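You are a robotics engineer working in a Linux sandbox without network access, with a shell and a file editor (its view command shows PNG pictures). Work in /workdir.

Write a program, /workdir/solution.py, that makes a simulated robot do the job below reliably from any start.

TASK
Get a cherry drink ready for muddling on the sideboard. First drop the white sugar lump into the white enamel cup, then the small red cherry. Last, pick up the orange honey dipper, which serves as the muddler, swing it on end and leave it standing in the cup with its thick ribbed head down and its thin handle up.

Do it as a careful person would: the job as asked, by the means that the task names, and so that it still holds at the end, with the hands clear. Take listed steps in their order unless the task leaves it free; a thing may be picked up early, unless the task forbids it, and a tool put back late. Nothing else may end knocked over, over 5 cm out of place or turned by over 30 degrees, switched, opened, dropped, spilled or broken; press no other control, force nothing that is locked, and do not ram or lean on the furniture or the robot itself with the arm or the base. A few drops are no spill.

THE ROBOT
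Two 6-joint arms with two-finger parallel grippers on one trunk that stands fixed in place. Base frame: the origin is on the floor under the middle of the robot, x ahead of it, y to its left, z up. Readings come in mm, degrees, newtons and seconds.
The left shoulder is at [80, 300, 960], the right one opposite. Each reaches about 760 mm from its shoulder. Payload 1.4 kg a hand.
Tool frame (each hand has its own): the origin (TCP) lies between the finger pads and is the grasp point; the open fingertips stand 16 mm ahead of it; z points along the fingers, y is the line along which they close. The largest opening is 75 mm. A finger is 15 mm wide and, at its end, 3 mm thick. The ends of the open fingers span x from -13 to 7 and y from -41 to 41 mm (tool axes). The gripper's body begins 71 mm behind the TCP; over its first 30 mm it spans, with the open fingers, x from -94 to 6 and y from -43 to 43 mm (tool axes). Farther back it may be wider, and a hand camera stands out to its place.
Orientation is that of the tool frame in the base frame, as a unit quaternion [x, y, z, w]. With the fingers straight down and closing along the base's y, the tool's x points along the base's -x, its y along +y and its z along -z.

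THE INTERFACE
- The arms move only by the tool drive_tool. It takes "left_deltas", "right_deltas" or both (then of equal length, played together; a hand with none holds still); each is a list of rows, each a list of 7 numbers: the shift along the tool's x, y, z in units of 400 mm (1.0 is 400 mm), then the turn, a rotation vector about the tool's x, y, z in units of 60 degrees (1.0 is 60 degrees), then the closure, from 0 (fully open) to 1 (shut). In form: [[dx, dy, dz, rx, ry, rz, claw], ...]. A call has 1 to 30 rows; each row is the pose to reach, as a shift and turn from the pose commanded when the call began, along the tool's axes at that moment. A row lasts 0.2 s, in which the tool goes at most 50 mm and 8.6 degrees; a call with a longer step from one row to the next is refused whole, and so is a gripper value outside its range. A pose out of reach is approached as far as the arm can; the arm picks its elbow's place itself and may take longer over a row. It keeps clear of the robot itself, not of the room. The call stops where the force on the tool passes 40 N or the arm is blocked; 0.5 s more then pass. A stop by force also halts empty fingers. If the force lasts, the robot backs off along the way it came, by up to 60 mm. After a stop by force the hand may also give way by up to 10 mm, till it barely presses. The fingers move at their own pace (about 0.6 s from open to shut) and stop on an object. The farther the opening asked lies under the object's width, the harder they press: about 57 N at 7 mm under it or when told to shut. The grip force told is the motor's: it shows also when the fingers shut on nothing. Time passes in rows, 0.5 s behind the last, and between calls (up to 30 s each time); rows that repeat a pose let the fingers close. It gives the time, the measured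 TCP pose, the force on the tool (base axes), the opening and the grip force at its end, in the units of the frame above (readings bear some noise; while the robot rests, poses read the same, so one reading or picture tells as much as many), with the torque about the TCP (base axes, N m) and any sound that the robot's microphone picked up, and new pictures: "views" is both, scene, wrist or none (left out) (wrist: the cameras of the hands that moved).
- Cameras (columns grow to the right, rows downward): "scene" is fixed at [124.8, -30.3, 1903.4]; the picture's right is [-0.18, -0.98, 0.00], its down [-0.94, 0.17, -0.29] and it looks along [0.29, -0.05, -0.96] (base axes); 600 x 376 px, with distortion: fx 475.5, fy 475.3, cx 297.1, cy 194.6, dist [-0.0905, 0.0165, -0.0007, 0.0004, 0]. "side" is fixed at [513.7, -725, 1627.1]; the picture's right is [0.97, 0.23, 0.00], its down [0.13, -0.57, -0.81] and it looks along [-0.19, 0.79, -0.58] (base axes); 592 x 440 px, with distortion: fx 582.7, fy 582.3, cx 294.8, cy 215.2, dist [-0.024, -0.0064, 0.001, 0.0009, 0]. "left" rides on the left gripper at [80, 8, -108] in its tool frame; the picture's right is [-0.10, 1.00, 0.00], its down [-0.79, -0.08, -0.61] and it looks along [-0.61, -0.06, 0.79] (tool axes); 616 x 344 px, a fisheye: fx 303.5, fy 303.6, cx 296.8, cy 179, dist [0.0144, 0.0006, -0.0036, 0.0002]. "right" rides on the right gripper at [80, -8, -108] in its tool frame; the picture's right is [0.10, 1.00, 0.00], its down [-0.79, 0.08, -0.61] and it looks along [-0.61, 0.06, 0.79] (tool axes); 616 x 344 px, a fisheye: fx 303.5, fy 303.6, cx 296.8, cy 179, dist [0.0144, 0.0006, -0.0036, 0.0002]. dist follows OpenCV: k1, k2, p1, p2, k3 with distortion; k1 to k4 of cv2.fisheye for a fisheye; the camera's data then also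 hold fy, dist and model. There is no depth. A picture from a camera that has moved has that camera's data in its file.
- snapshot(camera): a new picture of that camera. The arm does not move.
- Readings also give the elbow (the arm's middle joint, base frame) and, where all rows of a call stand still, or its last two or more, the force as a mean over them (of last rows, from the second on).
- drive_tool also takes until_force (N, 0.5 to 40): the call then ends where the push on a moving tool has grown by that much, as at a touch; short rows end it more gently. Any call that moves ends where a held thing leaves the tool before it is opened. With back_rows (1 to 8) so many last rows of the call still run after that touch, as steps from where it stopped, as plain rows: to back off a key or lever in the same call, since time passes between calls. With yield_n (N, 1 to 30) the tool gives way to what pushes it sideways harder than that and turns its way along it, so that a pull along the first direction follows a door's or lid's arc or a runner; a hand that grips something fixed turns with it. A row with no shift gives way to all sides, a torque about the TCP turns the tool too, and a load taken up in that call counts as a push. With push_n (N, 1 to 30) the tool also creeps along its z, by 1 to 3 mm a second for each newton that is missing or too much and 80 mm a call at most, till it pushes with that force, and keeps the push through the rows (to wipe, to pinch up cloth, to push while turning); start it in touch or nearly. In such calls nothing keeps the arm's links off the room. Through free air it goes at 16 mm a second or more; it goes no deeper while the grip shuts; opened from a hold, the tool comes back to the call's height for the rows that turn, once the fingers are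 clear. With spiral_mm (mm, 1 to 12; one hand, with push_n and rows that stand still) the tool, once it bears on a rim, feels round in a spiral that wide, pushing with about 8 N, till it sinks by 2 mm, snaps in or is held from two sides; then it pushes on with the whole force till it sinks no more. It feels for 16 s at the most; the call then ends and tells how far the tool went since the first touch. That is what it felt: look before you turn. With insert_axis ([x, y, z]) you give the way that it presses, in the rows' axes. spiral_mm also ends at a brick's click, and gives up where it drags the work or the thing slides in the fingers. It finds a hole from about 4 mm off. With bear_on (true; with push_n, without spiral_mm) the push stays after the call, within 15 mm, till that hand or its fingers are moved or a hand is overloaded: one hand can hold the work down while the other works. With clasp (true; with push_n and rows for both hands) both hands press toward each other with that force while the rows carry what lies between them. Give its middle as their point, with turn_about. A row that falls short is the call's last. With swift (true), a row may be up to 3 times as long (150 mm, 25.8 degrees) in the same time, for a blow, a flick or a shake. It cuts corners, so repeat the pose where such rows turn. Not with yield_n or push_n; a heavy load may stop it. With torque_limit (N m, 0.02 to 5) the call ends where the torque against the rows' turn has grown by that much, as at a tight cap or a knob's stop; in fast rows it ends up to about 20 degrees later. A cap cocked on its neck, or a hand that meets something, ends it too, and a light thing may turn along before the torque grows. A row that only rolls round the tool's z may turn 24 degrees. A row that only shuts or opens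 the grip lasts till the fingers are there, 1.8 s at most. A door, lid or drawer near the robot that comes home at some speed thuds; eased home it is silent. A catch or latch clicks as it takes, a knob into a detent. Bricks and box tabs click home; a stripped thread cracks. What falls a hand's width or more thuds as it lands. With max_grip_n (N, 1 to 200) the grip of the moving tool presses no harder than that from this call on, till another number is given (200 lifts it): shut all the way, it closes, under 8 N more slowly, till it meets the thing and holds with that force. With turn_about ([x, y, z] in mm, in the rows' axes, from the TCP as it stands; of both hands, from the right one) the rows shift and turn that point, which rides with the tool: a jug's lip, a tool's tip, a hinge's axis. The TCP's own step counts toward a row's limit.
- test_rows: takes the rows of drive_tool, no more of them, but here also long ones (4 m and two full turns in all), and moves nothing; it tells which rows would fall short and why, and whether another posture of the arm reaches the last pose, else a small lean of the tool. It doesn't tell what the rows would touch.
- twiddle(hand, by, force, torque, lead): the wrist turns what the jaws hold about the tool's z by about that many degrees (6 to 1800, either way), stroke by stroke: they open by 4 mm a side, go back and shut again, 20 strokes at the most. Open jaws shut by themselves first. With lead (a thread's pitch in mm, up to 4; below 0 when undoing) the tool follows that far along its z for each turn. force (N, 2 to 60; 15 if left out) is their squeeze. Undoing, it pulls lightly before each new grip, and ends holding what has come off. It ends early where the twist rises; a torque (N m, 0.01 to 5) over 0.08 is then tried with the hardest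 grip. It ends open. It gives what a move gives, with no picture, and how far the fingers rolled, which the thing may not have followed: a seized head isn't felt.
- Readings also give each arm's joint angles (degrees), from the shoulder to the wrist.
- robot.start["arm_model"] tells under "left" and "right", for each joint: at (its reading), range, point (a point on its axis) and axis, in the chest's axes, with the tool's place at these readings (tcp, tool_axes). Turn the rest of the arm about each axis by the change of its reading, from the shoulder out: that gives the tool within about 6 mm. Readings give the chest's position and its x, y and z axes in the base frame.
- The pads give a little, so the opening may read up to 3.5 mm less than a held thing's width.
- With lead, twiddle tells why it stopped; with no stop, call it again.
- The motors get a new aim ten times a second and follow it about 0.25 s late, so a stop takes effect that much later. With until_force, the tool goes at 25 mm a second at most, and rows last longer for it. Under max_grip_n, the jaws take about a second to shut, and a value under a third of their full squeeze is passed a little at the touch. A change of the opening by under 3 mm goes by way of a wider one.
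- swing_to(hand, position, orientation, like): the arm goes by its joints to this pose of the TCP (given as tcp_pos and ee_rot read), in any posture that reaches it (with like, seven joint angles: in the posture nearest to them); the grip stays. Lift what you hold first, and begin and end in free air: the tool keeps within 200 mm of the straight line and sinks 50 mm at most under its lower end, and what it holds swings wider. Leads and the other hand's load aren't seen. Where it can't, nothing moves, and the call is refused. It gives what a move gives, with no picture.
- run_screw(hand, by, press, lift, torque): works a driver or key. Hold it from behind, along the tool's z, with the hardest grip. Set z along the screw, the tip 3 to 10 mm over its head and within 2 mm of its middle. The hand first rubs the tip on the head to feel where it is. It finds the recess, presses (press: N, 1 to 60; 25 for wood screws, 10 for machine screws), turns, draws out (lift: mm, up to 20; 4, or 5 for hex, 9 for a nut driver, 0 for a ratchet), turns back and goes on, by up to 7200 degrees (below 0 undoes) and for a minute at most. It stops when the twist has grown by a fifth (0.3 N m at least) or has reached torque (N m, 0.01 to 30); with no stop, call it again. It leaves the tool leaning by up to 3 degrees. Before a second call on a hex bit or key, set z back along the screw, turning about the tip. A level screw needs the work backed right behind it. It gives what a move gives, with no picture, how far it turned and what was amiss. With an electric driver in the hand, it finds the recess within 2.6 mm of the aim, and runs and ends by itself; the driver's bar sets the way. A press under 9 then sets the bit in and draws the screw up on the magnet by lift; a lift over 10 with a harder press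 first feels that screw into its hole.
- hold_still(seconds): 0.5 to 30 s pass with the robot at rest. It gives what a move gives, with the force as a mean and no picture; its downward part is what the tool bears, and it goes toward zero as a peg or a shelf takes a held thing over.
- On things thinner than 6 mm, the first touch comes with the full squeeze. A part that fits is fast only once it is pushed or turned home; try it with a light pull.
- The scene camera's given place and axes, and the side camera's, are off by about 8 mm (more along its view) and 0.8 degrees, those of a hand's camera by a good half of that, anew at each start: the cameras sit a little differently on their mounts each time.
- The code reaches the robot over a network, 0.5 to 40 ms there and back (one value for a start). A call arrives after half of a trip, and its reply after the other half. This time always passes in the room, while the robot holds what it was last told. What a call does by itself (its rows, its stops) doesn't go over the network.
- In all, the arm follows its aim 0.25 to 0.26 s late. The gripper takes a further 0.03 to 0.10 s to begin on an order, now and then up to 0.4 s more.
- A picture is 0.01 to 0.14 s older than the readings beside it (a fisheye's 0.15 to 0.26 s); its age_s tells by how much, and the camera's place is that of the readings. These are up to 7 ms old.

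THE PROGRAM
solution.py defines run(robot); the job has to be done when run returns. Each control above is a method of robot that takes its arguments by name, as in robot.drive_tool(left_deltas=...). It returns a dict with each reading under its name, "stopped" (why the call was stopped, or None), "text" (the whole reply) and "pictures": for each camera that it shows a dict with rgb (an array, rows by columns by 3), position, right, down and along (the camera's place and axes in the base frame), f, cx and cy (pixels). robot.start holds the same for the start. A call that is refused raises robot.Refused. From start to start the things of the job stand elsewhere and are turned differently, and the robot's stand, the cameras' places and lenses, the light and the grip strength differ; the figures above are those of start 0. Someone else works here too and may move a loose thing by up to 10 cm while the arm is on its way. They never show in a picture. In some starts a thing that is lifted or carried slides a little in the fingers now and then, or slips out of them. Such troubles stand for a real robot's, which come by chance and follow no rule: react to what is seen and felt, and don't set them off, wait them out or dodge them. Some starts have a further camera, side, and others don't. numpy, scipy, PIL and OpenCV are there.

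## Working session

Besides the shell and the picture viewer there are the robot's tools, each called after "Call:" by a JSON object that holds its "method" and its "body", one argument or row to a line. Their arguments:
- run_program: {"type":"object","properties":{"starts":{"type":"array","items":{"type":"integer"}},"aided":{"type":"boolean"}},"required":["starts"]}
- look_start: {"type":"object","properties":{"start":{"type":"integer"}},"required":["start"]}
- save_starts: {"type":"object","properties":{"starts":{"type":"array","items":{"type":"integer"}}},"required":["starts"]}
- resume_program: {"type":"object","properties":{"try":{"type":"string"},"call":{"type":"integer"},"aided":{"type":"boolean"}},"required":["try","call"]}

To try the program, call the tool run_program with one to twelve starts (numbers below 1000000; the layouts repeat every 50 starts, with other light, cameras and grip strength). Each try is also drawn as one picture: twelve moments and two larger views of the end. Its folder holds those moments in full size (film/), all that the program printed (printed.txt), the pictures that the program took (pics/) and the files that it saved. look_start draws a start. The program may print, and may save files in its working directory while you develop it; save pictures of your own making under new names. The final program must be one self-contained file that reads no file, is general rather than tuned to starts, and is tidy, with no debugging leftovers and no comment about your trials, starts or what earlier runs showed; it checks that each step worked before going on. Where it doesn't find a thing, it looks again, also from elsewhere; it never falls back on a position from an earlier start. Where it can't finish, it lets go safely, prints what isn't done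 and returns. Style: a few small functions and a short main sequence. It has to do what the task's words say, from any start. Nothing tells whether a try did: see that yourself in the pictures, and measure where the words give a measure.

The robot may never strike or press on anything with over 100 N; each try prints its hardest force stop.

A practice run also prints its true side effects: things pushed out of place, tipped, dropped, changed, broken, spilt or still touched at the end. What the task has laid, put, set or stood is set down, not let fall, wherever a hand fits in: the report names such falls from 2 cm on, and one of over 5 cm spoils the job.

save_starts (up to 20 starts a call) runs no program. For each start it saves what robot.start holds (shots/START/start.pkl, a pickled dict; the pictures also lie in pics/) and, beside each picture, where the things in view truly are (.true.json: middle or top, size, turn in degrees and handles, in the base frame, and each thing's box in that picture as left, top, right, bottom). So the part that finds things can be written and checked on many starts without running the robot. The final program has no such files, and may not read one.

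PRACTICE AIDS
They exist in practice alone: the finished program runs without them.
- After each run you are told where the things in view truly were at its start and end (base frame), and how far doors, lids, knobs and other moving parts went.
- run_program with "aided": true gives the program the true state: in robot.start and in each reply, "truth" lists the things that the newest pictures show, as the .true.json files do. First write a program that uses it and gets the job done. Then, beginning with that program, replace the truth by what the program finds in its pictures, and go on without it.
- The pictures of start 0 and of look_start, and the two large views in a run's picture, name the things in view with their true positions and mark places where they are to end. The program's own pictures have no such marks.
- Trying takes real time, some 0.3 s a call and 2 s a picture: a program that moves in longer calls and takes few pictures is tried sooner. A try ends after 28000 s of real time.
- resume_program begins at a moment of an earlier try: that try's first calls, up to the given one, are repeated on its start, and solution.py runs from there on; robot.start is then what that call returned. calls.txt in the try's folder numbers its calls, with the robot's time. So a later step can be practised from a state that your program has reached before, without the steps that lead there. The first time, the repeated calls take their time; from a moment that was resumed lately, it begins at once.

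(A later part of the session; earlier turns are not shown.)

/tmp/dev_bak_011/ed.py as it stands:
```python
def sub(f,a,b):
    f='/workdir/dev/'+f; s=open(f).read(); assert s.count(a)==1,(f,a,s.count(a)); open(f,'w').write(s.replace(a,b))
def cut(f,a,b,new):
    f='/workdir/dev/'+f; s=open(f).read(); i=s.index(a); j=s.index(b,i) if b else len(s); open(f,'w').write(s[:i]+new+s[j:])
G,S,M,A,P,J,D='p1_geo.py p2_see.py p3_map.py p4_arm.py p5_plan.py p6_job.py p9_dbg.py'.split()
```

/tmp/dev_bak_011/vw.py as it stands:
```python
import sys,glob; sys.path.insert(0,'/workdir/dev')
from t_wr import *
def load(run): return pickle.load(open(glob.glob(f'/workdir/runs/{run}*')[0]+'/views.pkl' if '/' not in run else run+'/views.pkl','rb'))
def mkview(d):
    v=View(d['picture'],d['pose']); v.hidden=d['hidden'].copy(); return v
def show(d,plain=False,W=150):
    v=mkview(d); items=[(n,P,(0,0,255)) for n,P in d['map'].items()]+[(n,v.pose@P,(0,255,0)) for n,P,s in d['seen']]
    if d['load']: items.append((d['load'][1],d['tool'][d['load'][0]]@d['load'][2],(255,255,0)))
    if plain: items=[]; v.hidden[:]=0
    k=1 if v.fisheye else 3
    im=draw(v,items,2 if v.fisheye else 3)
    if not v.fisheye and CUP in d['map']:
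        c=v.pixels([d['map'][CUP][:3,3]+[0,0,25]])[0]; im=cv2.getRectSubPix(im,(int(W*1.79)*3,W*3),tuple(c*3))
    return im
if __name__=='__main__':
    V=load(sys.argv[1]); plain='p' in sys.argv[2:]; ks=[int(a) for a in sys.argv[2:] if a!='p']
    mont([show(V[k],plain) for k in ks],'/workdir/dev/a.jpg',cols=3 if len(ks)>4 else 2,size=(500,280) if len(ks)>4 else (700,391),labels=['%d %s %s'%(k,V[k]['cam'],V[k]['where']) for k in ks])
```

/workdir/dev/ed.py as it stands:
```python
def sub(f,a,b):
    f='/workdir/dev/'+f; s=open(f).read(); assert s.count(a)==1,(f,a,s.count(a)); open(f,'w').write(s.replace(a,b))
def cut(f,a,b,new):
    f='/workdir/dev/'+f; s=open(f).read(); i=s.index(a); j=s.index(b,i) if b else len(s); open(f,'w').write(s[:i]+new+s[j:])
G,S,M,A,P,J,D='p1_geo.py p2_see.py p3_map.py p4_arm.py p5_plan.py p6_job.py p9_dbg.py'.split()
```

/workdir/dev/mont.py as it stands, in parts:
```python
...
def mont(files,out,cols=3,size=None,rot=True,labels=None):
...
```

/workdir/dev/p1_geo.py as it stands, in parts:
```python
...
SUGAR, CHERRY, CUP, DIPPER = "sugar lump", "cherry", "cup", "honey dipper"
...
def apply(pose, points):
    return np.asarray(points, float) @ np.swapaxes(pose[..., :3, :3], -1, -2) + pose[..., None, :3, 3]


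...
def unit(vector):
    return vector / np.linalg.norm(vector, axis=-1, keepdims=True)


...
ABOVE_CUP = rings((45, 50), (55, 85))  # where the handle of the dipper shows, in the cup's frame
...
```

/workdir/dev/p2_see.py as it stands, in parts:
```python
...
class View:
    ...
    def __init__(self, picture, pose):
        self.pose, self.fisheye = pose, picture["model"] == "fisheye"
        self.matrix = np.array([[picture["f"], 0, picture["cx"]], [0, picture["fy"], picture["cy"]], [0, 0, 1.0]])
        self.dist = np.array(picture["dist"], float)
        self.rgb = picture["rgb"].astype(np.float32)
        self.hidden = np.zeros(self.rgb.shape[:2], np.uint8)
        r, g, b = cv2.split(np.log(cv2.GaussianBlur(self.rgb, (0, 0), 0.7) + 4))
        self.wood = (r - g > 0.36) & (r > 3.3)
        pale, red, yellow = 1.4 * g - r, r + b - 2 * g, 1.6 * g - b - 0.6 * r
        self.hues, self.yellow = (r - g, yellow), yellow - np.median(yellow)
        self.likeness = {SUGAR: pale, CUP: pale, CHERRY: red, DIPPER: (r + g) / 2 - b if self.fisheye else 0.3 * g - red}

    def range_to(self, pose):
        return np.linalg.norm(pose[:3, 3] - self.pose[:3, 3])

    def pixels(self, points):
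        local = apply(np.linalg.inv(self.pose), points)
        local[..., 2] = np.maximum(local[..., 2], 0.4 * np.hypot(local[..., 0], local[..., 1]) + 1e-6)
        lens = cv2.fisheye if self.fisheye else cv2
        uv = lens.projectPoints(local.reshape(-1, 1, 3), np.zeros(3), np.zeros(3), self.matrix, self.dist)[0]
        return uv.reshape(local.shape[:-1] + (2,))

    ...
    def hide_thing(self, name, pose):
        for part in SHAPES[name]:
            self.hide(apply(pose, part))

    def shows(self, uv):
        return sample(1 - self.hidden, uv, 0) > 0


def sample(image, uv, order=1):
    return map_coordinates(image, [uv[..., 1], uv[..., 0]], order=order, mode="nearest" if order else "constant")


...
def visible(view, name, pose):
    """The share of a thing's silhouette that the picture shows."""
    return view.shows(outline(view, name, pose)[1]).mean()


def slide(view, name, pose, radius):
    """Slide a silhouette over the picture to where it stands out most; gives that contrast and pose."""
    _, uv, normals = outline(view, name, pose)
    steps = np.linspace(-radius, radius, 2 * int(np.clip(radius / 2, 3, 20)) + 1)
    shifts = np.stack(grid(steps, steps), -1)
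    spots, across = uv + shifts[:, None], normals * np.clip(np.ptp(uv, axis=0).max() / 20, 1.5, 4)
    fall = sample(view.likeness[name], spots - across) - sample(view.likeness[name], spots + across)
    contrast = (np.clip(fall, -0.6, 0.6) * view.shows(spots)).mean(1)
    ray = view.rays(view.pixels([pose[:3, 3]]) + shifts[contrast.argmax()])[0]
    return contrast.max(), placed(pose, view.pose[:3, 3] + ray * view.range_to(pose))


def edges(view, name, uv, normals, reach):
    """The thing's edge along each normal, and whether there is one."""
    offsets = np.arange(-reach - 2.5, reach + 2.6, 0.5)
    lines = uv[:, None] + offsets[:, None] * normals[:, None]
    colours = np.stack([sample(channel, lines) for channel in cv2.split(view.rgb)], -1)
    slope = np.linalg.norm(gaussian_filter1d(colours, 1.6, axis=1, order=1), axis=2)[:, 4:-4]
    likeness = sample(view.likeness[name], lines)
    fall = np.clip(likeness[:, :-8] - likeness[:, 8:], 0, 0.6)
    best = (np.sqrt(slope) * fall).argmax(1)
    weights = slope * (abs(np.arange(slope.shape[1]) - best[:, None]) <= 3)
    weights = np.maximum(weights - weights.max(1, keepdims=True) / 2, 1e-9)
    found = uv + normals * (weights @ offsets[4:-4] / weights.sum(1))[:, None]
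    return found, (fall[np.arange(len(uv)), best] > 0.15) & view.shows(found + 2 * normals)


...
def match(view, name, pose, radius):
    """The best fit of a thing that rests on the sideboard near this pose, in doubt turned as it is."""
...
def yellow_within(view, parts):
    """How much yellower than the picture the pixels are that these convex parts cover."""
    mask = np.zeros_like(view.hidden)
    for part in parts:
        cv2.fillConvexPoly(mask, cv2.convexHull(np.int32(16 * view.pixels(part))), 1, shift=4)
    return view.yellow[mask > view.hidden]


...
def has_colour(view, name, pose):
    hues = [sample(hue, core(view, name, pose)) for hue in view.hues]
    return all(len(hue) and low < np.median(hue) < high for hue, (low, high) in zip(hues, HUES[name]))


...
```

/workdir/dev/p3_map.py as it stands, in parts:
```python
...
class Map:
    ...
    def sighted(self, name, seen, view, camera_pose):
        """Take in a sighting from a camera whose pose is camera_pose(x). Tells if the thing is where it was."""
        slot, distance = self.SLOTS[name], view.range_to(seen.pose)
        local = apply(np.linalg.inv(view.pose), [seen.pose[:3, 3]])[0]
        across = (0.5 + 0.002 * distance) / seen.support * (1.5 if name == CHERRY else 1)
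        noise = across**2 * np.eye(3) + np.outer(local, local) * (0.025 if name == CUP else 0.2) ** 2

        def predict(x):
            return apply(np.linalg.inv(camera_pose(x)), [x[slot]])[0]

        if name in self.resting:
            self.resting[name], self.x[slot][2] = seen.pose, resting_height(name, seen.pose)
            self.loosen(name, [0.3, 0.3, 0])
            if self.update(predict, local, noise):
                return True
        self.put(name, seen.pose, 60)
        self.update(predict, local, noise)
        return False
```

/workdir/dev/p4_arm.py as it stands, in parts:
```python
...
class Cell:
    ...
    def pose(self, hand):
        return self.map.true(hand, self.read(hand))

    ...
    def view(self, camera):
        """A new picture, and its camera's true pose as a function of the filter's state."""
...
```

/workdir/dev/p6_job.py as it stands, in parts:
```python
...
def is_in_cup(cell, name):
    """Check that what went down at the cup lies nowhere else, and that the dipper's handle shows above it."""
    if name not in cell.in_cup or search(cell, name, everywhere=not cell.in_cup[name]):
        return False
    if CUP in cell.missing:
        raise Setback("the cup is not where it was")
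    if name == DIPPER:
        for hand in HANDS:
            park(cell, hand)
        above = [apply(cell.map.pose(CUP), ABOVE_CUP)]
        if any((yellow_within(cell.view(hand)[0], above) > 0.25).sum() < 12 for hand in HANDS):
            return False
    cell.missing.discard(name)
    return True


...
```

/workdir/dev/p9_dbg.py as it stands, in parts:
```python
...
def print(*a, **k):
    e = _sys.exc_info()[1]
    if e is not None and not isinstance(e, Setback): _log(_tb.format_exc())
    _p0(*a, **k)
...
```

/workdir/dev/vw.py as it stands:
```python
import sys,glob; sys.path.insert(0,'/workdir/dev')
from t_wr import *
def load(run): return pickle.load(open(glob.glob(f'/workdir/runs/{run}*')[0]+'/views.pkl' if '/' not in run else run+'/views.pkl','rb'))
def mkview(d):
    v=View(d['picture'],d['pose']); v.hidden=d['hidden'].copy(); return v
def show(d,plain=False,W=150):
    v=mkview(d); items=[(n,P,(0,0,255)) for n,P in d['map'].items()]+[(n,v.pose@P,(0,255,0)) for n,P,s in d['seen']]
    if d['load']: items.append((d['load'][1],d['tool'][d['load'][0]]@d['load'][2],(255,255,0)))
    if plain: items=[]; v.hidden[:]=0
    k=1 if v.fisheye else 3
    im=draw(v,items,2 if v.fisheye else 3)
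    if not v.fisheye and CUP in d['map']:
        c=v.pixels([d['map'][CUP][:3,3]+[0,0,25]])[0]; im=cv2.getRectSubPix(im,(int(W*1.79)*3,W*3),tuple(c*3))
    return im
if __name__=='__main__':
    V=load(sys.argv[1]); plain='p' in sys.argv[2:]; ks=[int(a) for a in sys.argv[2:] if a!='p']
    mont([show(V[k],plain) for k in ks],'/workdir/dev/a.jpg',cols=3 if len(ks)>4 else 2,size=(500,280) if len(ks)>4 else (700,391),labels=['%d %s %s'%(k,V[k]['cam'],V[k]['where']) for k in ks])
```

Call:
{"method": "run_program", "body": {
  "starts": [12,13,14,15,16,17,18,19],
  "aided": true
}}

```text
start 12: the program ran to its end; ended at 245 s after 240 calls; force stops 0; side effects: none; picture: runs/014_start12/film.png
truly, at the start (base frame, mm): sugar lump middle [432.0, 179.0, 896.0], turned -117.0 degrees; enamel cup middle [639.0, 10.0, 925.0], turned 29.0 degrees; cherry middle [541.0, 308.0, 900.0], turned 56.0 degrees; honey dipper middle [427.0, -159.0, 906.0], turned -109.0 degrees; boiled potato middle [436.0, -290.0, 913.0], turned 72.0 degrees; boiled potato dish middle [496.0, -290.0, 902.0], turned -90.0 degrees; boiled potato middle [496.0, -290.0, 913.0], turned 99.0 degrees; left sideboard drawer middle [488.0, 270.0, 774.0], slid to 0.0 (shut 0.0, open 256.0); right sideboard drawer middle [488.0, -270.0, 774.0], slid to 0.0 (shut 0.0, open 256.0); ricer saucer middle [513.0, -440.0, 910.0], turned -90.0 degrees; boiled potato middle [556.0, -290.0, 913.0], turned 81.0 degrees; potato ricer middle [529.0, -440.0, 983.0], turned -90.0 degrees
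truly, at the end (base frame, mm): sugar lump middle [636.0, -4.0, 900.0], turned -110.0 degrees; enamel cup middle [639.0, 10.0, 925.0], turned 29.0 degrees; cherry middle [641.0, 23.0, 904.0], turned -168.0 degrees; honey dipper middle [641.0, -3.0, 958.0], turned -104.0 degrees; boiled potato middle [436.0, -290.0, 913.0], turned 72.0 degrees; boiled potato middle [496.0, -290.0, 913.0], turned 99.0 degrees; boiled potato dish middle [496.0, -290.0, 902.0], turned -90.0 degrees; boiled potato middle [556.0, -290.0, 913.0], turned 81.0 degrees; ricer saucer middle [513.0, -440.0, 910.0], turned -90.0 degrees; left sideboard drawer middle [488.0, 270.0, 774.0], slid to 0.0 (shut 0.0, open 256.0); potato ricer middle [529.0, -440.0, 983.0], turned -90.0 degrees; right sideboard drawer middle [488.0, -270.0, 774.0], slid to 0.0 (shut 0.0, open 256.0); potato ricer lever middle [621.0, -440.0, 1211.0], turned to 98.0 degrees (shut 0.0, open 98.0)
truly, parts that move: left sideboard drawer slides from 0 (shut) to 256 (open) mm: 0 at the start, 0 to 0 on the way, 0 at the end; right sideboard drawer slides from 0 (shut) to 256 (open) mm: 0 at the start, 0 to 0 on the way, 0 at the end; potato ricer lever turns from 0 (shut) to 98 (open) degrees: 98 at the start, 98 to 98 on the way, 98 at the end; bay leaf drawer slides from 0 (shut) to 98 (open) mm: 0 at the start, 0 to 0 on the way, 0 at the end; nutmeg drawer slides from 0 (shut) to 98 (open) mm: 0 at the start, 0 to 0 on the way, 0 at the end; vanilla drawer slides from 0 (shut) to 98 (open) mm: 0 at the start, 0 to 0 on the way, 0 at the end; star anise drawer slides from 0 (shut) to 98 (open) mm: 0 at the start, 0 to 0 on the way, 0 at the end; cinnamon drawer slides from 0 (shut) to 98 (open) mm: 0 at the start, 0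 to 0 on the way, 0 at the end

start 13: the program ran to its end; ended at 195 s after 188 calls; force stops 0; side effects: none; picture: runs/014_start13/film.png
truly, at the start (base frame, mm): sugar lump middle [516.0, 117.0, 896.0], turned 62.0 degrees; enamel cup middle [483.0, 6.0, 925.0], turned -165.0 degrees; cherry middle [388.0, 247.0, 900.0], turned 177.0 degrees; honey dipper middle [349.0, -137.0, 906.0], turned -74.0 degrees; boiled potato middle [386.0, -340.0, 913.0], turned 72.0 degrees; ricer saucer middle [463.0, -490.0, 910.0], turned -90.0 degrees; boiled potato middle [446.0, -340.0, 913.0], turned 99.0 degrees; potato ricer middle [479.0, -490.0, 983.0], turned -90.0 degrees; boiled potato dish middle [446.0, -340.0, 902.0], turned -90.0 degrees; boiled potato middle [506.0, -340.0, 913.0], turned 81.0 degrees; right sideboard drawer middle [438.0, -320.0, 774.0], slid to 0.0 (shut 0.0, open 256.0); potato ricer lever middle [571.0, -490.0, 1211.0], turned to 98.0 degrees (shut 0.0, open 98.0); left sideboard drawer middle [438.0, 220.0, 774.0], slid to 0.0 (shut 0.0, open 256.0)
truly, at the end (base frame, mm): sugar lump middle [520.0, -69.0, 900.0], turned 51.0 degrees; enamel cup middle [511.0, -73.0, 925.0], turned -154.0 degrees; cherry middle [509.0, -86.0, 904.0], turned 161.0 degrees; honey dipper middle [508.0, -58.0, 956.0], turned 141.0 degrees; boiled potato middle [386.0, -340.0, 913.0], turned 72.0 degrees; boiled potato middle [446.0, -340.0, 913.0], turned 99.0 degrees; boiled potato dish middle [446.0, -340.0, 902.0], turned -90.0 degrees; boiled potato middle [506.0, -340.0, 913.0], turned 81.0 degrees; left sideboard drawer middle [438.0, 220.0, 774.0], slid to 0.0 (shut 0.0, open 256.0); right sideboard drawer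 middle [438.0, -320.0, 774.0], slid to 0.0 (shut 0.0, open 256.0); ricer saucer middle [463.0, -490.0, 910.0], turned -90.0 degrees; potato ricer middle [479.0, -490.0, 983.0], turned -90.0 degrees; potato ricer lever middle [571.0, -490.0, 1211.0], turned to 98.0 degrees (shut 0.0, open 98.0)
truly, parts that move: right sideboard drawer slides from 0 (shut) to 256 (open) mm: 0 at the start, 0 to 0 on the way, 0 at the end; potato ricer lever turns from 0 (shut) to 98 (open) degrees: 98 at the start, 98 to 98 on the way, 98 at the end; left sideboard drawer slides from 0 (shut) to 256 (open) mm: 0 at the start, 0 to 0 on the way, 0 at the end; bay leaf drawer slides from 0 (shut) to 98 (open) mm: 0 at the start, 0 to 0 on the way, 0 at the end; nutmeg drawer slides from 0 (shut) to 98 (open) mm: 0 at the start, 0 to 0 on the way, 0 at the end; vanilla drawer slides from 0 (shut) to 98 (open) mm: 0 at the start, 0 to 0 on the way, 0 at the end; star anise drawer slides from 0 (shut) to 98 (open) mm: 0 at the start, 0 to 0 on the way, 0 at the end; cinnamon drawer slides from 0 (shut) to 98 (open) mm: 0 at the start, 0 to 0 on the way, 0 at the end

start 14: the program ran to its end; ended at 275 s after 265 calls; force stops 0; side effects: none; picture: runs/014_start14/film.png
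truly, at the start (base frame, mm): sugar lump middle [495.0, 87.0, 896.0], turned -122.0 degrees; enamel cup middle [638.0, 5.0, 925.0], turned 177.0 degrees; cherry middle [644.0, 209.0, 900.0], turned -137.0 degrees; honey dipper middle [649.0, -216.0, 906.0], turned -106.0 degrees; boiled potato middle [486.0, -340.0, 913.0], turned 72.0 degrees; boiled potato dish middle [546.0, -340.0, 902.0], turned -90.0 degrees; boiled potato middle [546.0, -340.0, 913.0], turned 99.0 degrees; right sideboard drawer middle [538.0, -320.0, 774.0], slid to 0.0 (shut 0.0, open 256.0); left sideboard drawer middle [538.0, 220.0, 774.0], slid to 0.0 (shut 0.0, open 256.0); boiled potato middle [606.0, -340.0, 913.0], turned 81.0 degrees; ricer saucer middle [563.0, -490.0, 910.0], turned -90.0 degrees; potato ricer middle [579.0, -490.0, 983.0], turned -90.0 degrees
truly, at the end (base frame, mm): sugar lump middle [632.0, 11.0, 900.0], turned -106.0 degrees; enamel cup middle [639.0, 5.0, 925.0], turned 177.0 degrees; cherry middle [624.0, -8.0, 904.0], turned 154.0 degrees; honey dipper middle [645.0, 10.0, 956.0], turned 6.0 degrees; boiled potato middle [486.0, -340.0, 913.0], turned 72.0 degrees; boiled potato middle [546.0, -340.0, 913.0], turned 99.0 degrees; boiled potato dish middle [546.0, -340.0, 902.0], turned -90.0 degrees; boiled potato middle [606.0, -340.0, 913.0], turned 81.0 degrees; left sideboard drawer middle [538.0, 220.0, 774.0], slid to 0.0 (shut 0.0, open 256.0); right sideboard drawer middle [538.0, -320.0, 774.0], slid to 0.0 (shut 0.0, open 256.0); ricer saucer middle [563.0, -490.0, 910.0], turned -90.0 degrees; potato ricer middle [579.0, -490.0, 983.0], turned -90.0 degrees
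truly, parts that move: right sideboard drawer slides from 0 (shut) to 256 (open) mm: 0 at the start, 0 to 0 on the way, 0 at the end; left sideboard drawer slides from 0 (shut) to 256 (open) mm: 0 at the start, 0 to 0 on the way, 0 at the end; bay leaf drawer slides from 0 (shut) to 98 (open) mm: 0 at the start, 0 to 0 on the way, 0 at the end; potato ricer lever turns from 0 (shut) to 98 (open) degrees: 98 at the start, 98 to 98 on the way, 98 at the end; vanilla drawer slides from 0 (shut) to 98 (open) mm: 0 at the start, 0 to 0 on the way, 0 at the end; star anise drawer slides from 0 (shut) to 98 (open) mm: 0 at the start, 0 to 0 on the way, 0 at the end; nutmeg drawer slides from 0 (shut) to 98 (open) mm: 0 at the start, 0 to 0 on the way, 0 at the end; cinnamon drawer slides from 0 (shut) to 98 (open) mm: 0 at the start, 0 to 0 on the way, 0 at the end
Trying again: the sugar lump is not where it was.
Trying again: the honey dipper is not where it was.

start 15: the program ran to its end; ended at 265 s after 253 calls; force stops 0; side effects: none; picture: runs/014_start15/film.png
truly, at the start (base frame, mm): sugar lump middle [440.0, 78.0, 896.0], turned -55.0 degrees; enamel cup middle [527.0, 46.0, 925.0], turned -16.0 degrees; cherry middle [438.0, 23.0, 900.0], turned 46.0 degrees; honey dipper middle [589.0, -110.0, 906.0], turned 98.0 degrees; boiled potato middle [386.0, -390.0, 913.0], turned 72.0 degrees; boiled potato middle [446.0, -390.0, 913.0], turned 99.0 degrees; boiled potato dish middle [446.0, -390.0, 902.0], turned -90.0 degrees; ricer saucer middle [463.0, -540.0, 910.0], turned -90.0 degrees; potato ricer middle [479.0, -540.0, 983.0], turned -90.0 degrees; boiled potato middle [506.0, -390.0, 913.0], turned 81.0 degrees;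 left sideboard drawer middle [438.0, 170.0, 774.0], slid to 0.0 (shut 0.0, open 256.0); right sideboard drawer middle [438.0, -370.0, 774.0], slid to 0.0 (shut 0.0, open 256.0); potato ricer lever middle [571.0, -540.0, 1211.0], turned to 98.0 degrees (shut 0.0, open 98.0)
truly, at the end (base frame, mm): sugar lump middle [539.0, 42.0, 900.0], turned -22.0 degrees; enamel cup middle [527.0, 46.0, 925.0], turned -16.0 degrees; cherry middle [547.0, 49.0, 916.0], turned 29.0 degrees; honey dipper middle [510.0, 41.0, 963.0], turned -163.0 degrees; boiled potato middle [386.0, -390.0, 913.0], turned 72.0 degrees; boiled potato middle [446.0, -390.0, 913.0], turned 99.0 degrees; boiled potato dish middle [446.0, -390.0, 902.0], turned -90.0 degrees; boiled potato middle [506.0, -390.0, 913.0], turned 81.0 degrees; left sideboard drawer middle [438.0, 170.0, 774.0], slid to 0.0 (shut 0.0, open 256.0); right sideboard drawer middle [438.0, -370.0, 774.0], slid to 0.0 (shut 0.0, open 256.0); ricer saucer middle [463.0, -540.0, 910.0], turned -90.0 degrees; potato ricer middle [479.0, -540.0, 983.0], turned -90.0 degrees
truly, parts that move: left sideboard drawer slides from 0 (shut) to 256 (open) mm: 0 at the start, 0 to 0 on the way, 0 at the end; right sideboard drawer slides from 0 (shut) to 256 (open) mm: 0 at the start, 0 to 0 on the way, 0 at the end; potato ricer lever turns from 0 (shut) to 98 (open) degrees: 98 at the start, 98 to 98 on the way, 98 at the end; bay leaf drawer slides from 0 (shut) to 98 (open) mm: 0 at the start, 0 to 0 on the way, 0 at the end; nutmeg drawer slides from 0 (shut) to 98 (open) mm: 0 at the start, 0 to 0 on the way, 0 at the end; star anise drawer slides from 0 (shut) to 98 (open) mm: 0 at the start, 0 to 0 on the way, 0 at the end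; vanilla drawer slides from 0 (shut) to 98 (open) mm: 0 at the start, 0 to 0 on the way, 0 at the end; cinnamon drawer slides from 0 (shut) to 98 (open) mm: 0 at the start, 0 to 0 on the way, 0 at the end
Trying again: the honey dipper is not where it was.
Trying again: the way to the honey dipper is no longer clear.

start 16: the program ran to its end; ended at 237 s after 232 calls; force stops 0; side effects: none; picture: runs/014_start16/film.png
truly, at the start (base frame, mm): sugar lump middle [461.0, 152.0, 896.0], turned -125.0 degrees; enamel cup middle [454.0, -18.0, 925.0], turned -79.0 degrees; cherry middle [531.0, 34.0, 900.0], turned 99.0 degrees; honey dipper middle [663.0, -151.0, 906.0], turned 82.0 degrees; boiled potato middle [486.0, -390.0, 913.0], turned 72.0 degrees; boiled potato dish middle [546.0, -390.0, 902.0], turned -90.0 degrees; boiled potato middle [546.0, -390.0, 913.0], turned 99.0 degrees; right sideboard drawer middle [538.0, -370.0, 774.0], slid to 0.0 (shut 0.0, open 256.0); left sideboard drawer middle [538.0, 170.0, 774.0], slid to 0.0 (shut 0.0, open 256.0); boiled potato middle [606.0, -390.0, 913.0], turned 81.0 degrees; ricer saucer middle [563.0, -540.0, 910.0], turned -90.0 degrees; potato ricer middle [579.0, -540.0, 983.0], turned -90.0 degrees
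truly, at the end (base frame, mm): sugar lump middle [468.0, -22.0, 900.0], turned -104.0 degrees; enamel cup middle [456.0, -19.0, 925.0], turned -77.0 degrees; cherry middle [438.0, -23.0, 903.0], turned 103.0 degrees; honey dipper middle [465.0, -19.0, 956.0], turned 129.0 degrees; boiled potato middle [486.0, -390.0, 913.0], turned 72.0 degrees; boiled potato middle [546.0, -390.0, 913.0], turned 99.0 degrees; boiled potato dish middle [546.0, -390.0, 902.0], turned -90.0 degrees; left sideboard drawer middle [538.0, 170.0, 774.0], slid to 0.0 (shut 0.0, open 256.0); boiled potato middle [606.0, -390.0, 913.0], turned 81.0 degrees; right sideboard drawer middle [538.0, -370.0, 774.0], slid to 0.0 (shut 0.0, open 256.0)
truly, parts that move: right sideboard drawer slides from 0 (shut) to 256 (open) mm: 0 at the start, 0 to 0 on the way, 0 at the end; left sideboard drawer slides from 0 (shut) to 256 (open) mm: 0 at the start, 0 to 0 on the way, 0 at the end; bay leaf drawer slides from 0 (shut) to 98 (open) mm: 0 at the start, 0 to 0 on the way, 0 at the end; potato ricer lever turns from 0 (shut) to 98 (open) degrees: 98 at the start, 98 to 98 on the way, 98 at the end; star anise drawer slides from 0 (shut) to 98 (open) mm: 0 at the start, 0 to 0 on the way, 0 at the end; vanilla drawer slides from 0 (shut) to 98 (open) mm: 0 at the start, 0 to 0 on the way, 0 at the end; nutmeg drawer slides from 0 (shut) to 98 (open) mm: 0 at the start, 0 to 0 on the way, 0 at the end; cinnamon drawer slides from 0 (shut) to 98 (open) mm: 0 at the start, 0 to 0 on the way, 0 at the end

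start 17: the program ran to its end; ended at 257 s after 258 calls; force stops 0; side effects: none; picture: runs/014_start17/film.png
truly, at the start (base frame, mm): sugar lump middle [381.0, 52.0, 896.0], turned -98.0 degrees; enamel cup middle [639.0, -50.0, 925.0], turned 59.0 degrees; cherry middle [487.0, 173.0, 900.0], turned 139.0 degrees; honey dipper middle [390.0, -219.0, 906.0], turned 133.0 degrees; boiled potato middle [436.0, -340.0, 913.0], turned 72.0 degrees; boiled potato dish middle [496.0, -340.0, 902.0], turned -90.0 degrees; boiled potato middle [496.0, -340.0, 913.0], turned 99.0 degrees; right sideboard drawer middle [488.0, -320.0, 774.0], slid to 0.0 (shut 0.0, open 256.0); left sideboard drawer middle [488.0, 220.0, 774.0], slid to 0.0 (shut 0.0, open 256.0); boiled potato middle [556.0, -340.0, 913.0], turned 81.0 degrees; ricer saucer middle [513.0, -490.0, 910.0], turned -90.0 degrees; potato ricer middle [529.0, -490.0, 983.0], turned -90.0 degrees
truly, at the end (base frame, mm): sugar lump middle [636.0, -51.0, 900.0], turned 161.0 degrees; enamel cup middle [639.0, -50.0, 925.0], turned 58.0 degrees; cherry middle [656.0, -57.0, 904.0], turned 130.0 degrees; honey dipper middle [632.0, -46.0, 959.0], turned 159.0 degrees; boiled potato middle [436.0, -340.0, 913.0], turned 72.0 degrees; boiled potato middle [496.0, -340.0, 913.0], turned 99.0 degrees; boiled potato dish middle [496.0, -340.0, 902.0], turned -90.0 degrees; boiled potato middle [556.0, -340.0, 913.0], turned 81.0 degrees; left sideboard drawer middle [488.0, 220.0, 774.0], slid to 0.0 (shut 0.0, open 256.0); right sideboard drawer middle [488.0, -320.0, 774.0], slid to 0.0 (shut 0.0, open 256.0); ricer saucer middle [513.0, -490.0, 910.0], turned -90.0 degrees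; potato ricer middle [529.0, -490.0, 983.0], turned -90.0 degrees; potato ricer lever middle [621.0, -490.0, 1211.0], turned to 98.0 degrees (shut 0.0, open 98.0)
truly, parts that move: right sideboard drawer slides from 0 (shut) to 256 (open) mm: 0 at the start, 0 to 0 on the way, 0 at the end; left sideboard drawer slides from 0 (shut) to 256 (open) mm: 0 at the start, 0 to 0 on the way, 0 at the end; potato ricer lever turns from 0 (shut) to 98 (open) degrees: 98 at the start, 98 to 98 on the way, 98 at the end; bay leaf drawer slides from 0 (shut) to 98 (open) mm: 0 at the start, 0 to 0 on the way, 0 at the end; nutmeg drawer slides from 0 (shut) to 98 (open) mm: 0 at the start, 0 to 0 on the way, 0 at the end; vanilla drawer slides from 0 (shut) to 98 (open) mm: 0 at the start, 0 to 0 on the way, 0 at the end; star anise drawer slides from 0 (shut) to 98 (open) mm: 0 at the start, 0 to 0 on the way, 0 at the end; cinnamon drawer slides from 0 (shut) to 98 (open) mm: 0 at the start, 0 to 0 on the way, 0 at the end
Trying again: the cup is not where it was.
Not done: the honey dipper is not in the cup.

start 18: the program ran to its end; ended at 264 s after 248 calls; force stops 0; side effects: none; picture: runs/014_start18/film.png
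truly, at the start (base frame, mm): sugar lump middle [465.0, 85.0, 896.0], turned -175.0 degrees; enamel cup middle [617.0, 145.0, 925.0], turned 173.0 degrees; cherry middle [665.0, 221.0, 900.0], turned -153.0 degrees; honey dipper middle [674.0, -127.0, 906.0], turned 94.0 degrees; boiled potato middle [486.0, -290.0, 913.0], turned 72.0 degrees; boiled potato dish middle [546.0, -290.0, 902.0], turned -90.0 degrees; boiled potato middle [546.0, -290.0, 913.0], turned 99.0 degrees; right sideboard drawer middle [538.0, -270.0, 774.0], slid to 0.0 (shut 0.0, open 256.0); left sideboard drawer middle [538.0, 270.0, 774.0], slid to 0.0 (shut 0.0, open 256.0); ricer saucer middle [563.0, -440.0, 910.0], turned -90.0 degrees; boiled potato middle [606.0, -290.0, 913.0], turned 81.0 degrees; potato ricer middle [579.0, -440.0, 983.0], turned -90.0 degrees
truly, at the end (base frame, mm): sugar lump middle [578.0, 169.0, 900.0], turned -100.0 degrees; enamel cup middle [574.0, 165.0, 925.0], turned 174.0 degrees; cherry middle [564.0, 149.0, 904.0], turned -1.0 degrees; honey dipper middle [584.0, 169.0, 956.0], turned 36.0 degrees; boiled potato middle [486.0, -290.0, 913.0], turned 72.0 degrees; boiled potato middle [546.0, -290.0, 913.0], turned 99.0 degrees; boiled potato dish middle [546.0, -290.0, 902.0], turned -90.0 degrees; boiled potato middle [606.0, -290.0, 913.0], turned 81.0 degrees; left sideboard drawer middle [538.0, 270.0, 774.0], slid to 0.0 (shut 0.0, open 256.0); right sideboard drawer middle [538.0, -270.0, 774.0], slid to 0.0 (shut 0.0, open 256.0); ricer saucer middle [563.0, -440.0, 910.0], turned -90.0 degrees; potato ricer middle [579.0, -440.0, 983.0], turned -90.0 degrees
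truly, parts that move: right sideboard drawer slides from 0 (shut) to 256 (open) mm: 0 at the start, 0 to 0 on the way, 0 at the end; left sideboard drawer slides from 0 (shut) to 256 (open) mm: 0 at the start, 0 to 0 on the way, 0 at the end; potato ricer lever turns from 0 (shut) to 98 (open) degrees: 98 at the start, 98 to 98 on the way, 98 at the end; bay leaf drawer slides from 0 (shut) to 98 (open) mm: 0 at the start, 0 to 0 on the way, 0 at the end; nutmeg drawer slides from 0 (shut) to 98 (open) mm: 0 at the start, 0 to 0 on the way, 0 at the end; vanilla drawer slides from 0 (shut) to 98 (open) mm: 0 at the start, 0 to 0 on the way, 0 at the end; star anise drawer slides from 0 (shut) to 98 (open) mm: 0 at the start, 0 to 0 on the way, 0 at the end; cinnamon drawer slides from 0 (shut) to 98 (open) mm: 0 at the start, 0 to 0 on the way, 0 at the end
Trying again: the place for the honey dipper will not do after all.

start 19: the program ran to its end; ended at 330 s after 334 calls; force stops 0; side effects: none; picture: runs/014_start19/film.png
truly, at the start (base frame, mm): sugar lump middle [650.0, 123.0, 896.0], turned -167.0 degrees; enamel cup middle [672.0, -12.0, 925.0], turned 141.0 degrees; cherry middle [528.0, 119.0, 900.0], turned -69.0 degrees; honey dipper middle [507.0, -61.0, 906.0], turned 180.0 degrees; boiled potato middle [486.0, -340.0, 913.0], turned 72.0 degrees; boiled potato dish middle [546.0, -340.0, 902.0], turned -90.0 degrees; boiled potato middle [546.0, -340.0, 913.0], turned 99.0 degrees; right sideboard drawer middle [538.0, -320.0, 774.0], slid to 0.0 (shut 0.0, open 256.0); left sideboard drawer middle [538.0, 220.0, 774.0], slid to 0.0 (shut 0.0, open 256.0); boiled potato middle [606.0, -340.0, 913.0], turned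 81.0 degrees; ricer saucer middle [563.0, -490.0, 910.0], turned -90.0 degrees; potato ricer middle [579.0, -490.0, 983.0], turned -90.0 degrees
truly, at the end (base frame, mm): sugar lump middle [675.0, 4.0, 900.0], turned 79.0 degrees; enamel cup middle [672.0, -12.0, 925.0], turned 141.0 degrees; cherry middle [674.0, -23.0, 902.0], turned 148.0 degrees; honey dipper middle [672.0, 5.0, 957.0], turned 97.0 degrees; boiled potato middle [486.0, -340.0, 913.0], turned 72.0 degrees; boiled potato middle [546.0, -340.0, 913.0], turned 99.0 degrees; boiled potato dish middle [546.0, -340.0, 902.0], turned -90.0 degrees; boiled potato middle [606.0, -340.0, 913.0], turned 81.0 degrees; left sideboard drawer middle [538.0, 220.0, 774.0], slid to 0.0 (shut 0.0, open 256.0); right sideboard drawer middle [538.0, -320.0, 774.0], slid to 0.0 (shut 0.0, open 256.0); ricer saucer middle [563.0, -490.0, 910.0], turned -90.0 degrees; potato ricer middle [579.0, -490.0, 983.0], turned -90.0 degrees
truly, parts that move: right sideboard drawer slides from 0 (shut) to 256 (open) mm: 0 at the start, 0 to 0 on the way, 0 at the end; left sideboard drawer slides from 0 (shut) to 256 (open) mm: 0 at the start, 0 to 0 on the way, 0 at the end; bay leaf drawer slides from 0 (shut) to 98 (open) mm: 0 at the start, 0 to 0 on the way, 0 at the end; potato ricer lever turns from 0 (shut) to 98 (open) degrees: 98 at the start, 98 to 98 on the way, 98 at the end; vanilla drawer slides from 0 (shut) to 98 (open) mm: 0 at the start, 0 to 0 on the way, 0 at the end; star anise drawer slides from 0 (shut) to 98 (open) mm: 0 at the start, 0 to 0 on the way, 0 at the end; nutmeg drawer slides from 0 (shut) to 98 (open) mm: 0 at the start, 0 to 0 on the way, 0 at the end; cinnamon drawer slides from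 0 (shut) to 98 (open) mm: 0 at the start, 0 to 0 on the way, 0 at the end
Trying again: the cup is not where it was.
Trying again: the cup is not where it was.
Trying again: the cup is not where it was.
Trying again: the cup is not where it was.
```

```bash
cd /workdir; for s in 17 19; do echo "== $s"; grep -n -B2 'SETBACK' runs/014_start$s/log.txt | grep -v ' t[0-9]* ' | cut -c1-250; done; echo; grep -n view runs/014_start17/log.txt | tail -16 | cut -c1-170
```

```text
== 17
78-#112 view31 left look<check_cup<drop_in T:che(646 -54 987 36 971)
79-#114 view32 right look<check_cup<drop_in T:
80:SETBACK the cup is not where it was
== 19
49-#73 view18 left look<check_cup<drop_in T:sug(687 -13 978 21 969)
50-#75 view19 right look<check_cup<drop_in T:sug(686 -13 978 21 969) | Rhon e1.2 s0.78
51:SETBACK the cup is not where it was
--
101-#144 view39 left look<check_cup<drop_in T:che(679 -20 982 53 963)
102-#146 view40 right look<check_cup<drop_in T:che(679 -20 983 53 964) | Rhon e1.0 s0.82
103:SETBACK the cup is not where it was
--
117-#168 view47 left look<check_cup<drop_in T:che(680 -20 983 54 964)
118-#170 view48 right look<check_cup<drop_in T: | Rhon e0.3 s0.78
119:SETBACK the cup is not where it was
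--
134-#193 view55 left look<check_cup<drop_in T:che(678 -20 985 54 966)
135-#195 view56 right look<check_cup<drop_in T:che(678 -20 986 54 966) | Rhon e0.6 s0.88
136:SETBACK the cup is not where it was

137:#196 view56 left look<check_cup<stand_in T: | HELD was ang 20.0 grip(-4 -0 6) foot(-1 -0 972) | HELD fit ang 18.0 grip(-4 -0 7) foot(-3 -0 971) | Lcup e1.3 s0.67
153:#211 view57 scene look<search<is_in_cup T:sug(636 -51 900 180 894) che(656 -57 904 15 890) hon(632 -46 959 109 906)
154:#213 view58 left look<search<is_in_cup T:
155:#215 view59 right look<search<is_in_cup T: side(-0.9 -0.3) | Scup e0.9 s1.00 | Lcup e1.5 s0.67 | Rcup e3.1 s0.56
157:#217 view60 left is_in_cup T:
158:#218 view61 scene look<search T:
159:#220 view62 left look<search T:
160:#222 view63 right look<search T: side(-0.9 -0.3) | Scup e0.7 s1.00 | Lcup e1.2 s0.69 | Rcup e0.9 s0.57
163:#226 view64 left look<look_at<search T:
166:#230 view65 left look<look_at<search T: | Lcup e4.3 s0.93
169:#234 view66 left look<look_at<search T: | Lcup e3.7 s0.97
172:#238 view67 left look<look_at<search T: | Lcup e2.2 s0.95
176:#244 view68 right look<look_at<search T:
179:#248 view69 right look<look_at<search T: | Rcup e2.2 s0.93
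182:#252 view70 right look<look_at<search T:
185:#256 view71 right look<look_at<search T: | Rcup e3.8 s0.98
```

```bash
cd /workdir && python3 - <<'E'
import sys; sys.path.insert(0,'/workdir/dev')
from vw import *
L=[('014_start17',31),('014_start17',32),('014_start17',60),('014_start19',39),('014_start19',40),('014_start17',59)]
C={r:load(r) for r,_ in L}
mont([show(C[r][k]) for r,k in L],'/workdir/dev/a.jpg',cols=3,size=(500,280),labels=['%s %d'%x for x in L])
for r,k in L:
    d=C[r][k]; v=mkview(d); P=d['map'][CUP]
    if d['load']: v.hide_thing(d['load'][1],d['tool'][d['load'][0]]@d['load'][2])
    s=match(v,CUP,P,36); print(r,k,'vis %.2f sup %.2f vis %.2f'%(visible(v,CUP,P),s.support,visible(v,CUP,s.pose)),has_colour(v,CUP,s.pose),v.range_to(P).round())
d=C['014_start17'][60]; v=mkview(d); y=yellow_within(v,[apply(d['map'][CUP],ABOVE_CUP)]); print(len(y),np.sort(y)[::-1][[0,5,12,25,50]])
E
```

```text
014_start17 31 vis 0.60 sup 0.29 vis 0.60 True 135.0
014_start17 32 vis 1.00 sup 0.48 vis 1.00 True 547.0
014_start17 60 vis 1.00 sup 0.69 vis 1.00 True 602.0
014_start19 39 vis 0.60 sup 0.28 vis 0.56 True 137.0
014_start19 40 vis 0.95 sup 0.56 vis 1.00 True 597.0
014_start17 59 vis 1.00 sup 0.56 vis 1.00 True 554.0
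1334 [0.39605153 0.3141836  0.24169505 0.12061036 0.06243956]
```

View /workdir/dev/a.jpg

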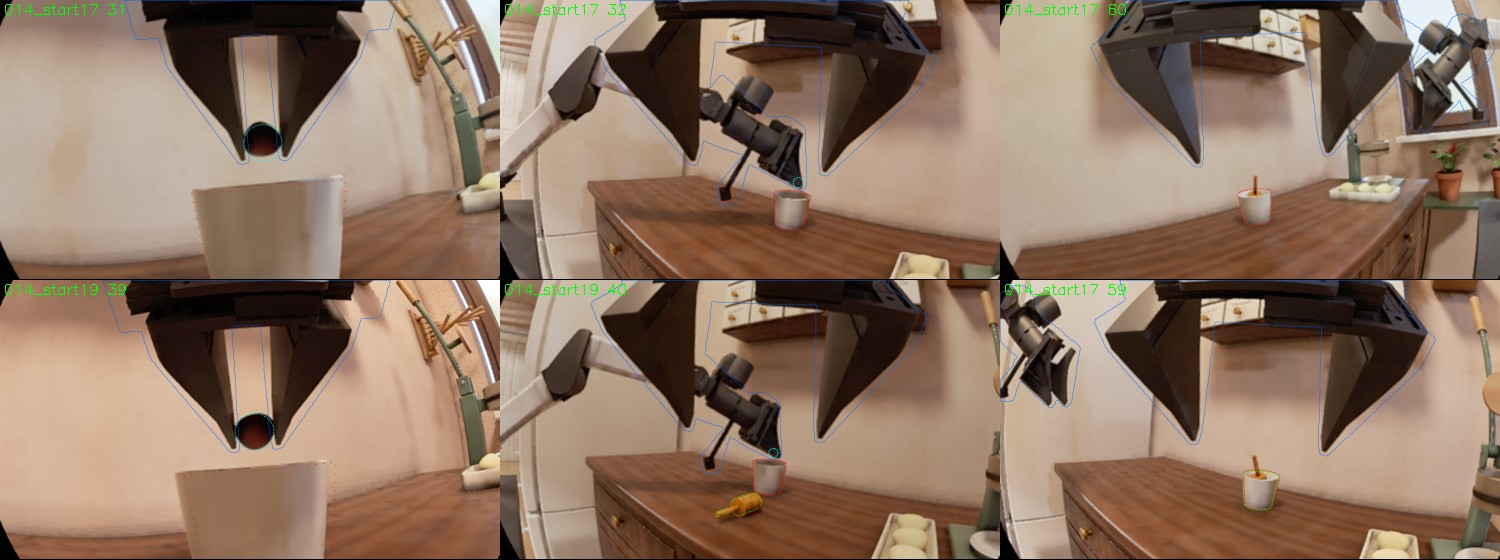

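```bash
cd /workdir && cat > dev/t_cup.py <<'E'
import sys,glob; sys.path.insert(0,'/workdir/dev')
from vw import *
R=[];Y=[]
for r in sorted(glob.glob('/workdir/runs/01[34]_start*')):
    V=load(r)
    for k,d in enumerate(V):
        if d['cam']=='scene' or CUP not in d['map']: continue
        if 'is_in_cup' in d['where'] and 'y' in sys.argv:
            v=mkview(d); y=np.sort(yellow_within(v,[apply(d['map'][CUP],ABOVE_CUP)]))[::-1]
            if len(y)>30: Y.append((np.linalg.norm(np.array(d['truth'][DIPPER]['centre'])-d['truth'][CUP]['centre'])<60,y[6],y[12],y[25]))
        if 'check_cup<drop_in' not in d['where'] and 'check_cup<stand_in' not in d['where'] or 'y' in sys.argv: continue
        v=mkview(d); P=d['map'][CUP]
        v.hide_thing(d['load'][1],d['tool'][d['load'][0]]@d['load'][2])
        if visible(v,CUP,P)<.55: continue
        s=match(v,CUP,P,36); ray=unit(s.pose[:3,3]-v.pose[:3,3]); dd=s.pose[:3,3]-P[:3,3]
        R.append((d['cam']==d['load'][0],s.support,np.linalg.norm(np.cross(ray,dd)),dd@ray,dd[2]))
np.set_printoptions(precision=2,suppress=True)
if R:
    R=np.array(R,float)
    for own in (1,0): print('own' if own else 'watcher',(R[:,0]==own).sum(),'\n',np.percentile(R[R[:,0]==own,1:],[0,10,50,90,100],0).T)
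if Y:
    Y=np.array(Y,float)
    for i in (1,0): print('dipper in' if i else 'no dipper',(Y[:,0]==i).sum(),'\n',np.percentile(Y[Y[:,0]==i,1:],[0,10,50,90,100],0).T)
E
python3 dev/t_cup.py y; python3 dev/t_cup.py; cp dev/p2_see.py /tmp/p2_before_wall.py; python3 - <<'E'
import sys; sys.path.insert(0,'/workdir/dev')
from ed import *
sub(S,'''    def shows(self, uv):
''','''    def fall(self, name, inner, outer):
        """How much a thing's colour falls off from the inner points to the outer ones."""
        fall = sample(self.likeness[name], inner) - sample(self.likeness[name], outer)
        if name == CUP and self.fisheye:  # it may be lighter or darker than the wall behind it
            (light, red), (wall, tint) = ([sample(a, uv) for a in (self.light, self.hues[0])] for uv in (inner, outer))
            step = (abs(light - wall) + 2 * abs(red - tint)) * (np.maximum(red, tint) < 0.36)
            fall = np.maximum(fall, np.minimum(step, 0.3))
        return np.clip(fall, -0.6, 0.6)

    def shows(self, uv):
''')
sub(S,'''    fall = sample(view.likeness[name], spots - across) - sample(view.likeness[name], spots + across)
    contrast = (np.clip(fall, -0.6, 0.6) * view.shows(spots)).mean(1)
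''','''    contrast = (view.fall(name, spots - across, spots + across) * view.shows(spots)).mean(1)
''')
sub(S,'''    likeness = sample(view.likeness[name], lines)
    fall = np.clip(likeness[:, :-8] - likeness[:, 8:], 0, 0.6)
''','''    fall = np.maximum(view.fall(name, lines[:, :-8], lines[:, 8:]), 0)
''')
sub(S,"self.hues, self.yellow = (r - g, yellow), yellow - np.median(yellow)","self.light, self.hues, self.yellow = g, (r - g, yellow), yellow - np.median(yellow)")
E
echo NEW; python3 dev/t_cup.py
```

```text
dipper in 63 
 [[0.3  0.55 0.84 1.15 1.23]
 [0.24 0.49 0.75 1.09 1.19]
 [0.12 0.39 0.66 1.03 1.13]]
no dipper 64 
 [[-0.    0.    0.02  0.06  1.45]
 [-0.    0.    0.02  0.05  1.39]
 [-0.01  0.    0.01  0.04  1.25]]
own 35 
 [[ 0.    0.28  0.64  1.    1.  ]
 [ 0.33  0.57  2.66  9.41 13.9 ]
 [-5.1  -1.67 -0.24  2.64  7.92]
 [-9.67 -3.93  0.57  5.45 13.31]]
watcher 57 
 [[  0.29   0.54   0.7    0.89   0.97]
 [  0.08   0.31   1.39   7.27  85.98]
 [-11.12  -6.26   0.72  70.5   84.74]
 [-31.08 -22.42   0.19   3.49  43.43]]
NEW
own 35 
 [[ 0.72  0.82  0.95  1.    1.  ]
 [ 0.33  0.68  2.66  5.18  6.41]
 [-2.77 -2.02 -0.9   0.99  1.42]
 [-0.85 -0.31  1.18  2.38  2.8 ]]
watcher 57 
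 [[  0.65   0.74   0.84   0.96   1.  ]
 [  0.05   0.21   0.71   2.66   8.08]
 [-11.33  -2.45   6.07  10.67  85.39]
 [-31.45  -4.13  -1.9    0.89   3.07]]
```

```bash
cd /workdir && python3 - <<'E'
import sys; sys.path.insert(0,'/workdir/dev')
from ed import *
sub(M,"(0.025 if name == CUP else 0.2) ** 2","(0.012 + distance / 15000 if name == CUP else 0.2) ** 2")
sub(J,"> 0.25).sum() < 12","> 0.15).sum() < 10")
E
python3 dev/t_fp.py 014_start12 014_start19 2>&1 | cut -c1-600 | head -6
for s in 14 15 18; do echo "== $s"; grep -n -B2 'SETBACK' runs/014_start$s/log.txt | grep -v ' t[0-9]* ' | cut -c1-280; done; python3 - <<'E'
import sys; sys.path.insert(0,'/workdir/dev')
from vw import *
ims=[]
for s in range(12,20):
    V=load('014_start%d'%s); t=V[-1]['truth']
    D=[d for d in V if d['where'].endswith('search<is_in_cup') and d['cam']!='scene'][-2:]
    for d in D:
        v=mkview(d); c=v.pixels([np.array(t[CUP]['centre'])+[0,0,25]])[0]
        im=cv2.getRectSubPix(d['picture']['rgb'],(90,90),tuple(c))[::-1,::-1,::-1]
        ims.append(cv2.resize(im,(180,180),interpolation=cv2.INTER_CUBIC))
cv2.imwrite('dev/a.jpg',np.vstack([np.hstack(ims[0::2]),np.hstack(ims[1::2])]))
E
```

```text
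[('che false', 14), ('che n', 278), ('che true', 28), ('cup false', 36), ('cup false col', 33), ('cup n', 266), ('cup true', 89), ('hon false', 23), ('hon false col', 3), ('hon n', 278), ('hon true', 77), ('sug false', 57), ('sug false col', 42), ('sug n', 282), ('sug true', 13)]
014_start12 48 left honey dipper [311.  -4. 918.] 0.52 [379.0, -166.0, 906.0]
014_start19 29 left honey dipper [351.  79. 907.] 0.71 [507.0, -61.0, 906.0]
014_start19 78 right cherry [ 314. -360.  897.] 0.65 [674.0, -19.0, 902.0]
== 14
31-#47 view12 left look<pick_up T:sug(445 23 896 0 890) | Lche e3.0 s0.97 | Lcup e1.3 s0.92 | Lsug e75.0 s1.00 NEW(443 28)
32:SETBACK the sugar lump is not where it was
--
122-#166 view45 right look<pick_up T:
123-   MISSING {'honey dipper'}
124:SETBACK the honey dipper is not where it was
== 15
104-#148 view41 right look<pick_up T:
105-   MISSING {'honey dipper'}
106:SETBACK the honey dipper is not where it was
--
118-#164 view47 right look<pick_up T: | Rhon e2.7 s0.83
119:SETBACK the way to the honey dipper is no longer clear
== 18
152-#212 view59 left look<set_down<stand_in T:
153-#214 view60 right look<set_down<stand_in T: | HELD was ang 5.0 grip(-3 0 3) foot(-114 -357 1041) | HELD fit ang 42.0 grip(-2 0 5) foot(-112 -336 989) side(-0.3 -1.0) | Scup e0.5 s1.00 | Lcup e0.3 s0.96 | Rcup e3.0 s0.93
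154:SETBACK the place for the honey dipper will not do after all
```

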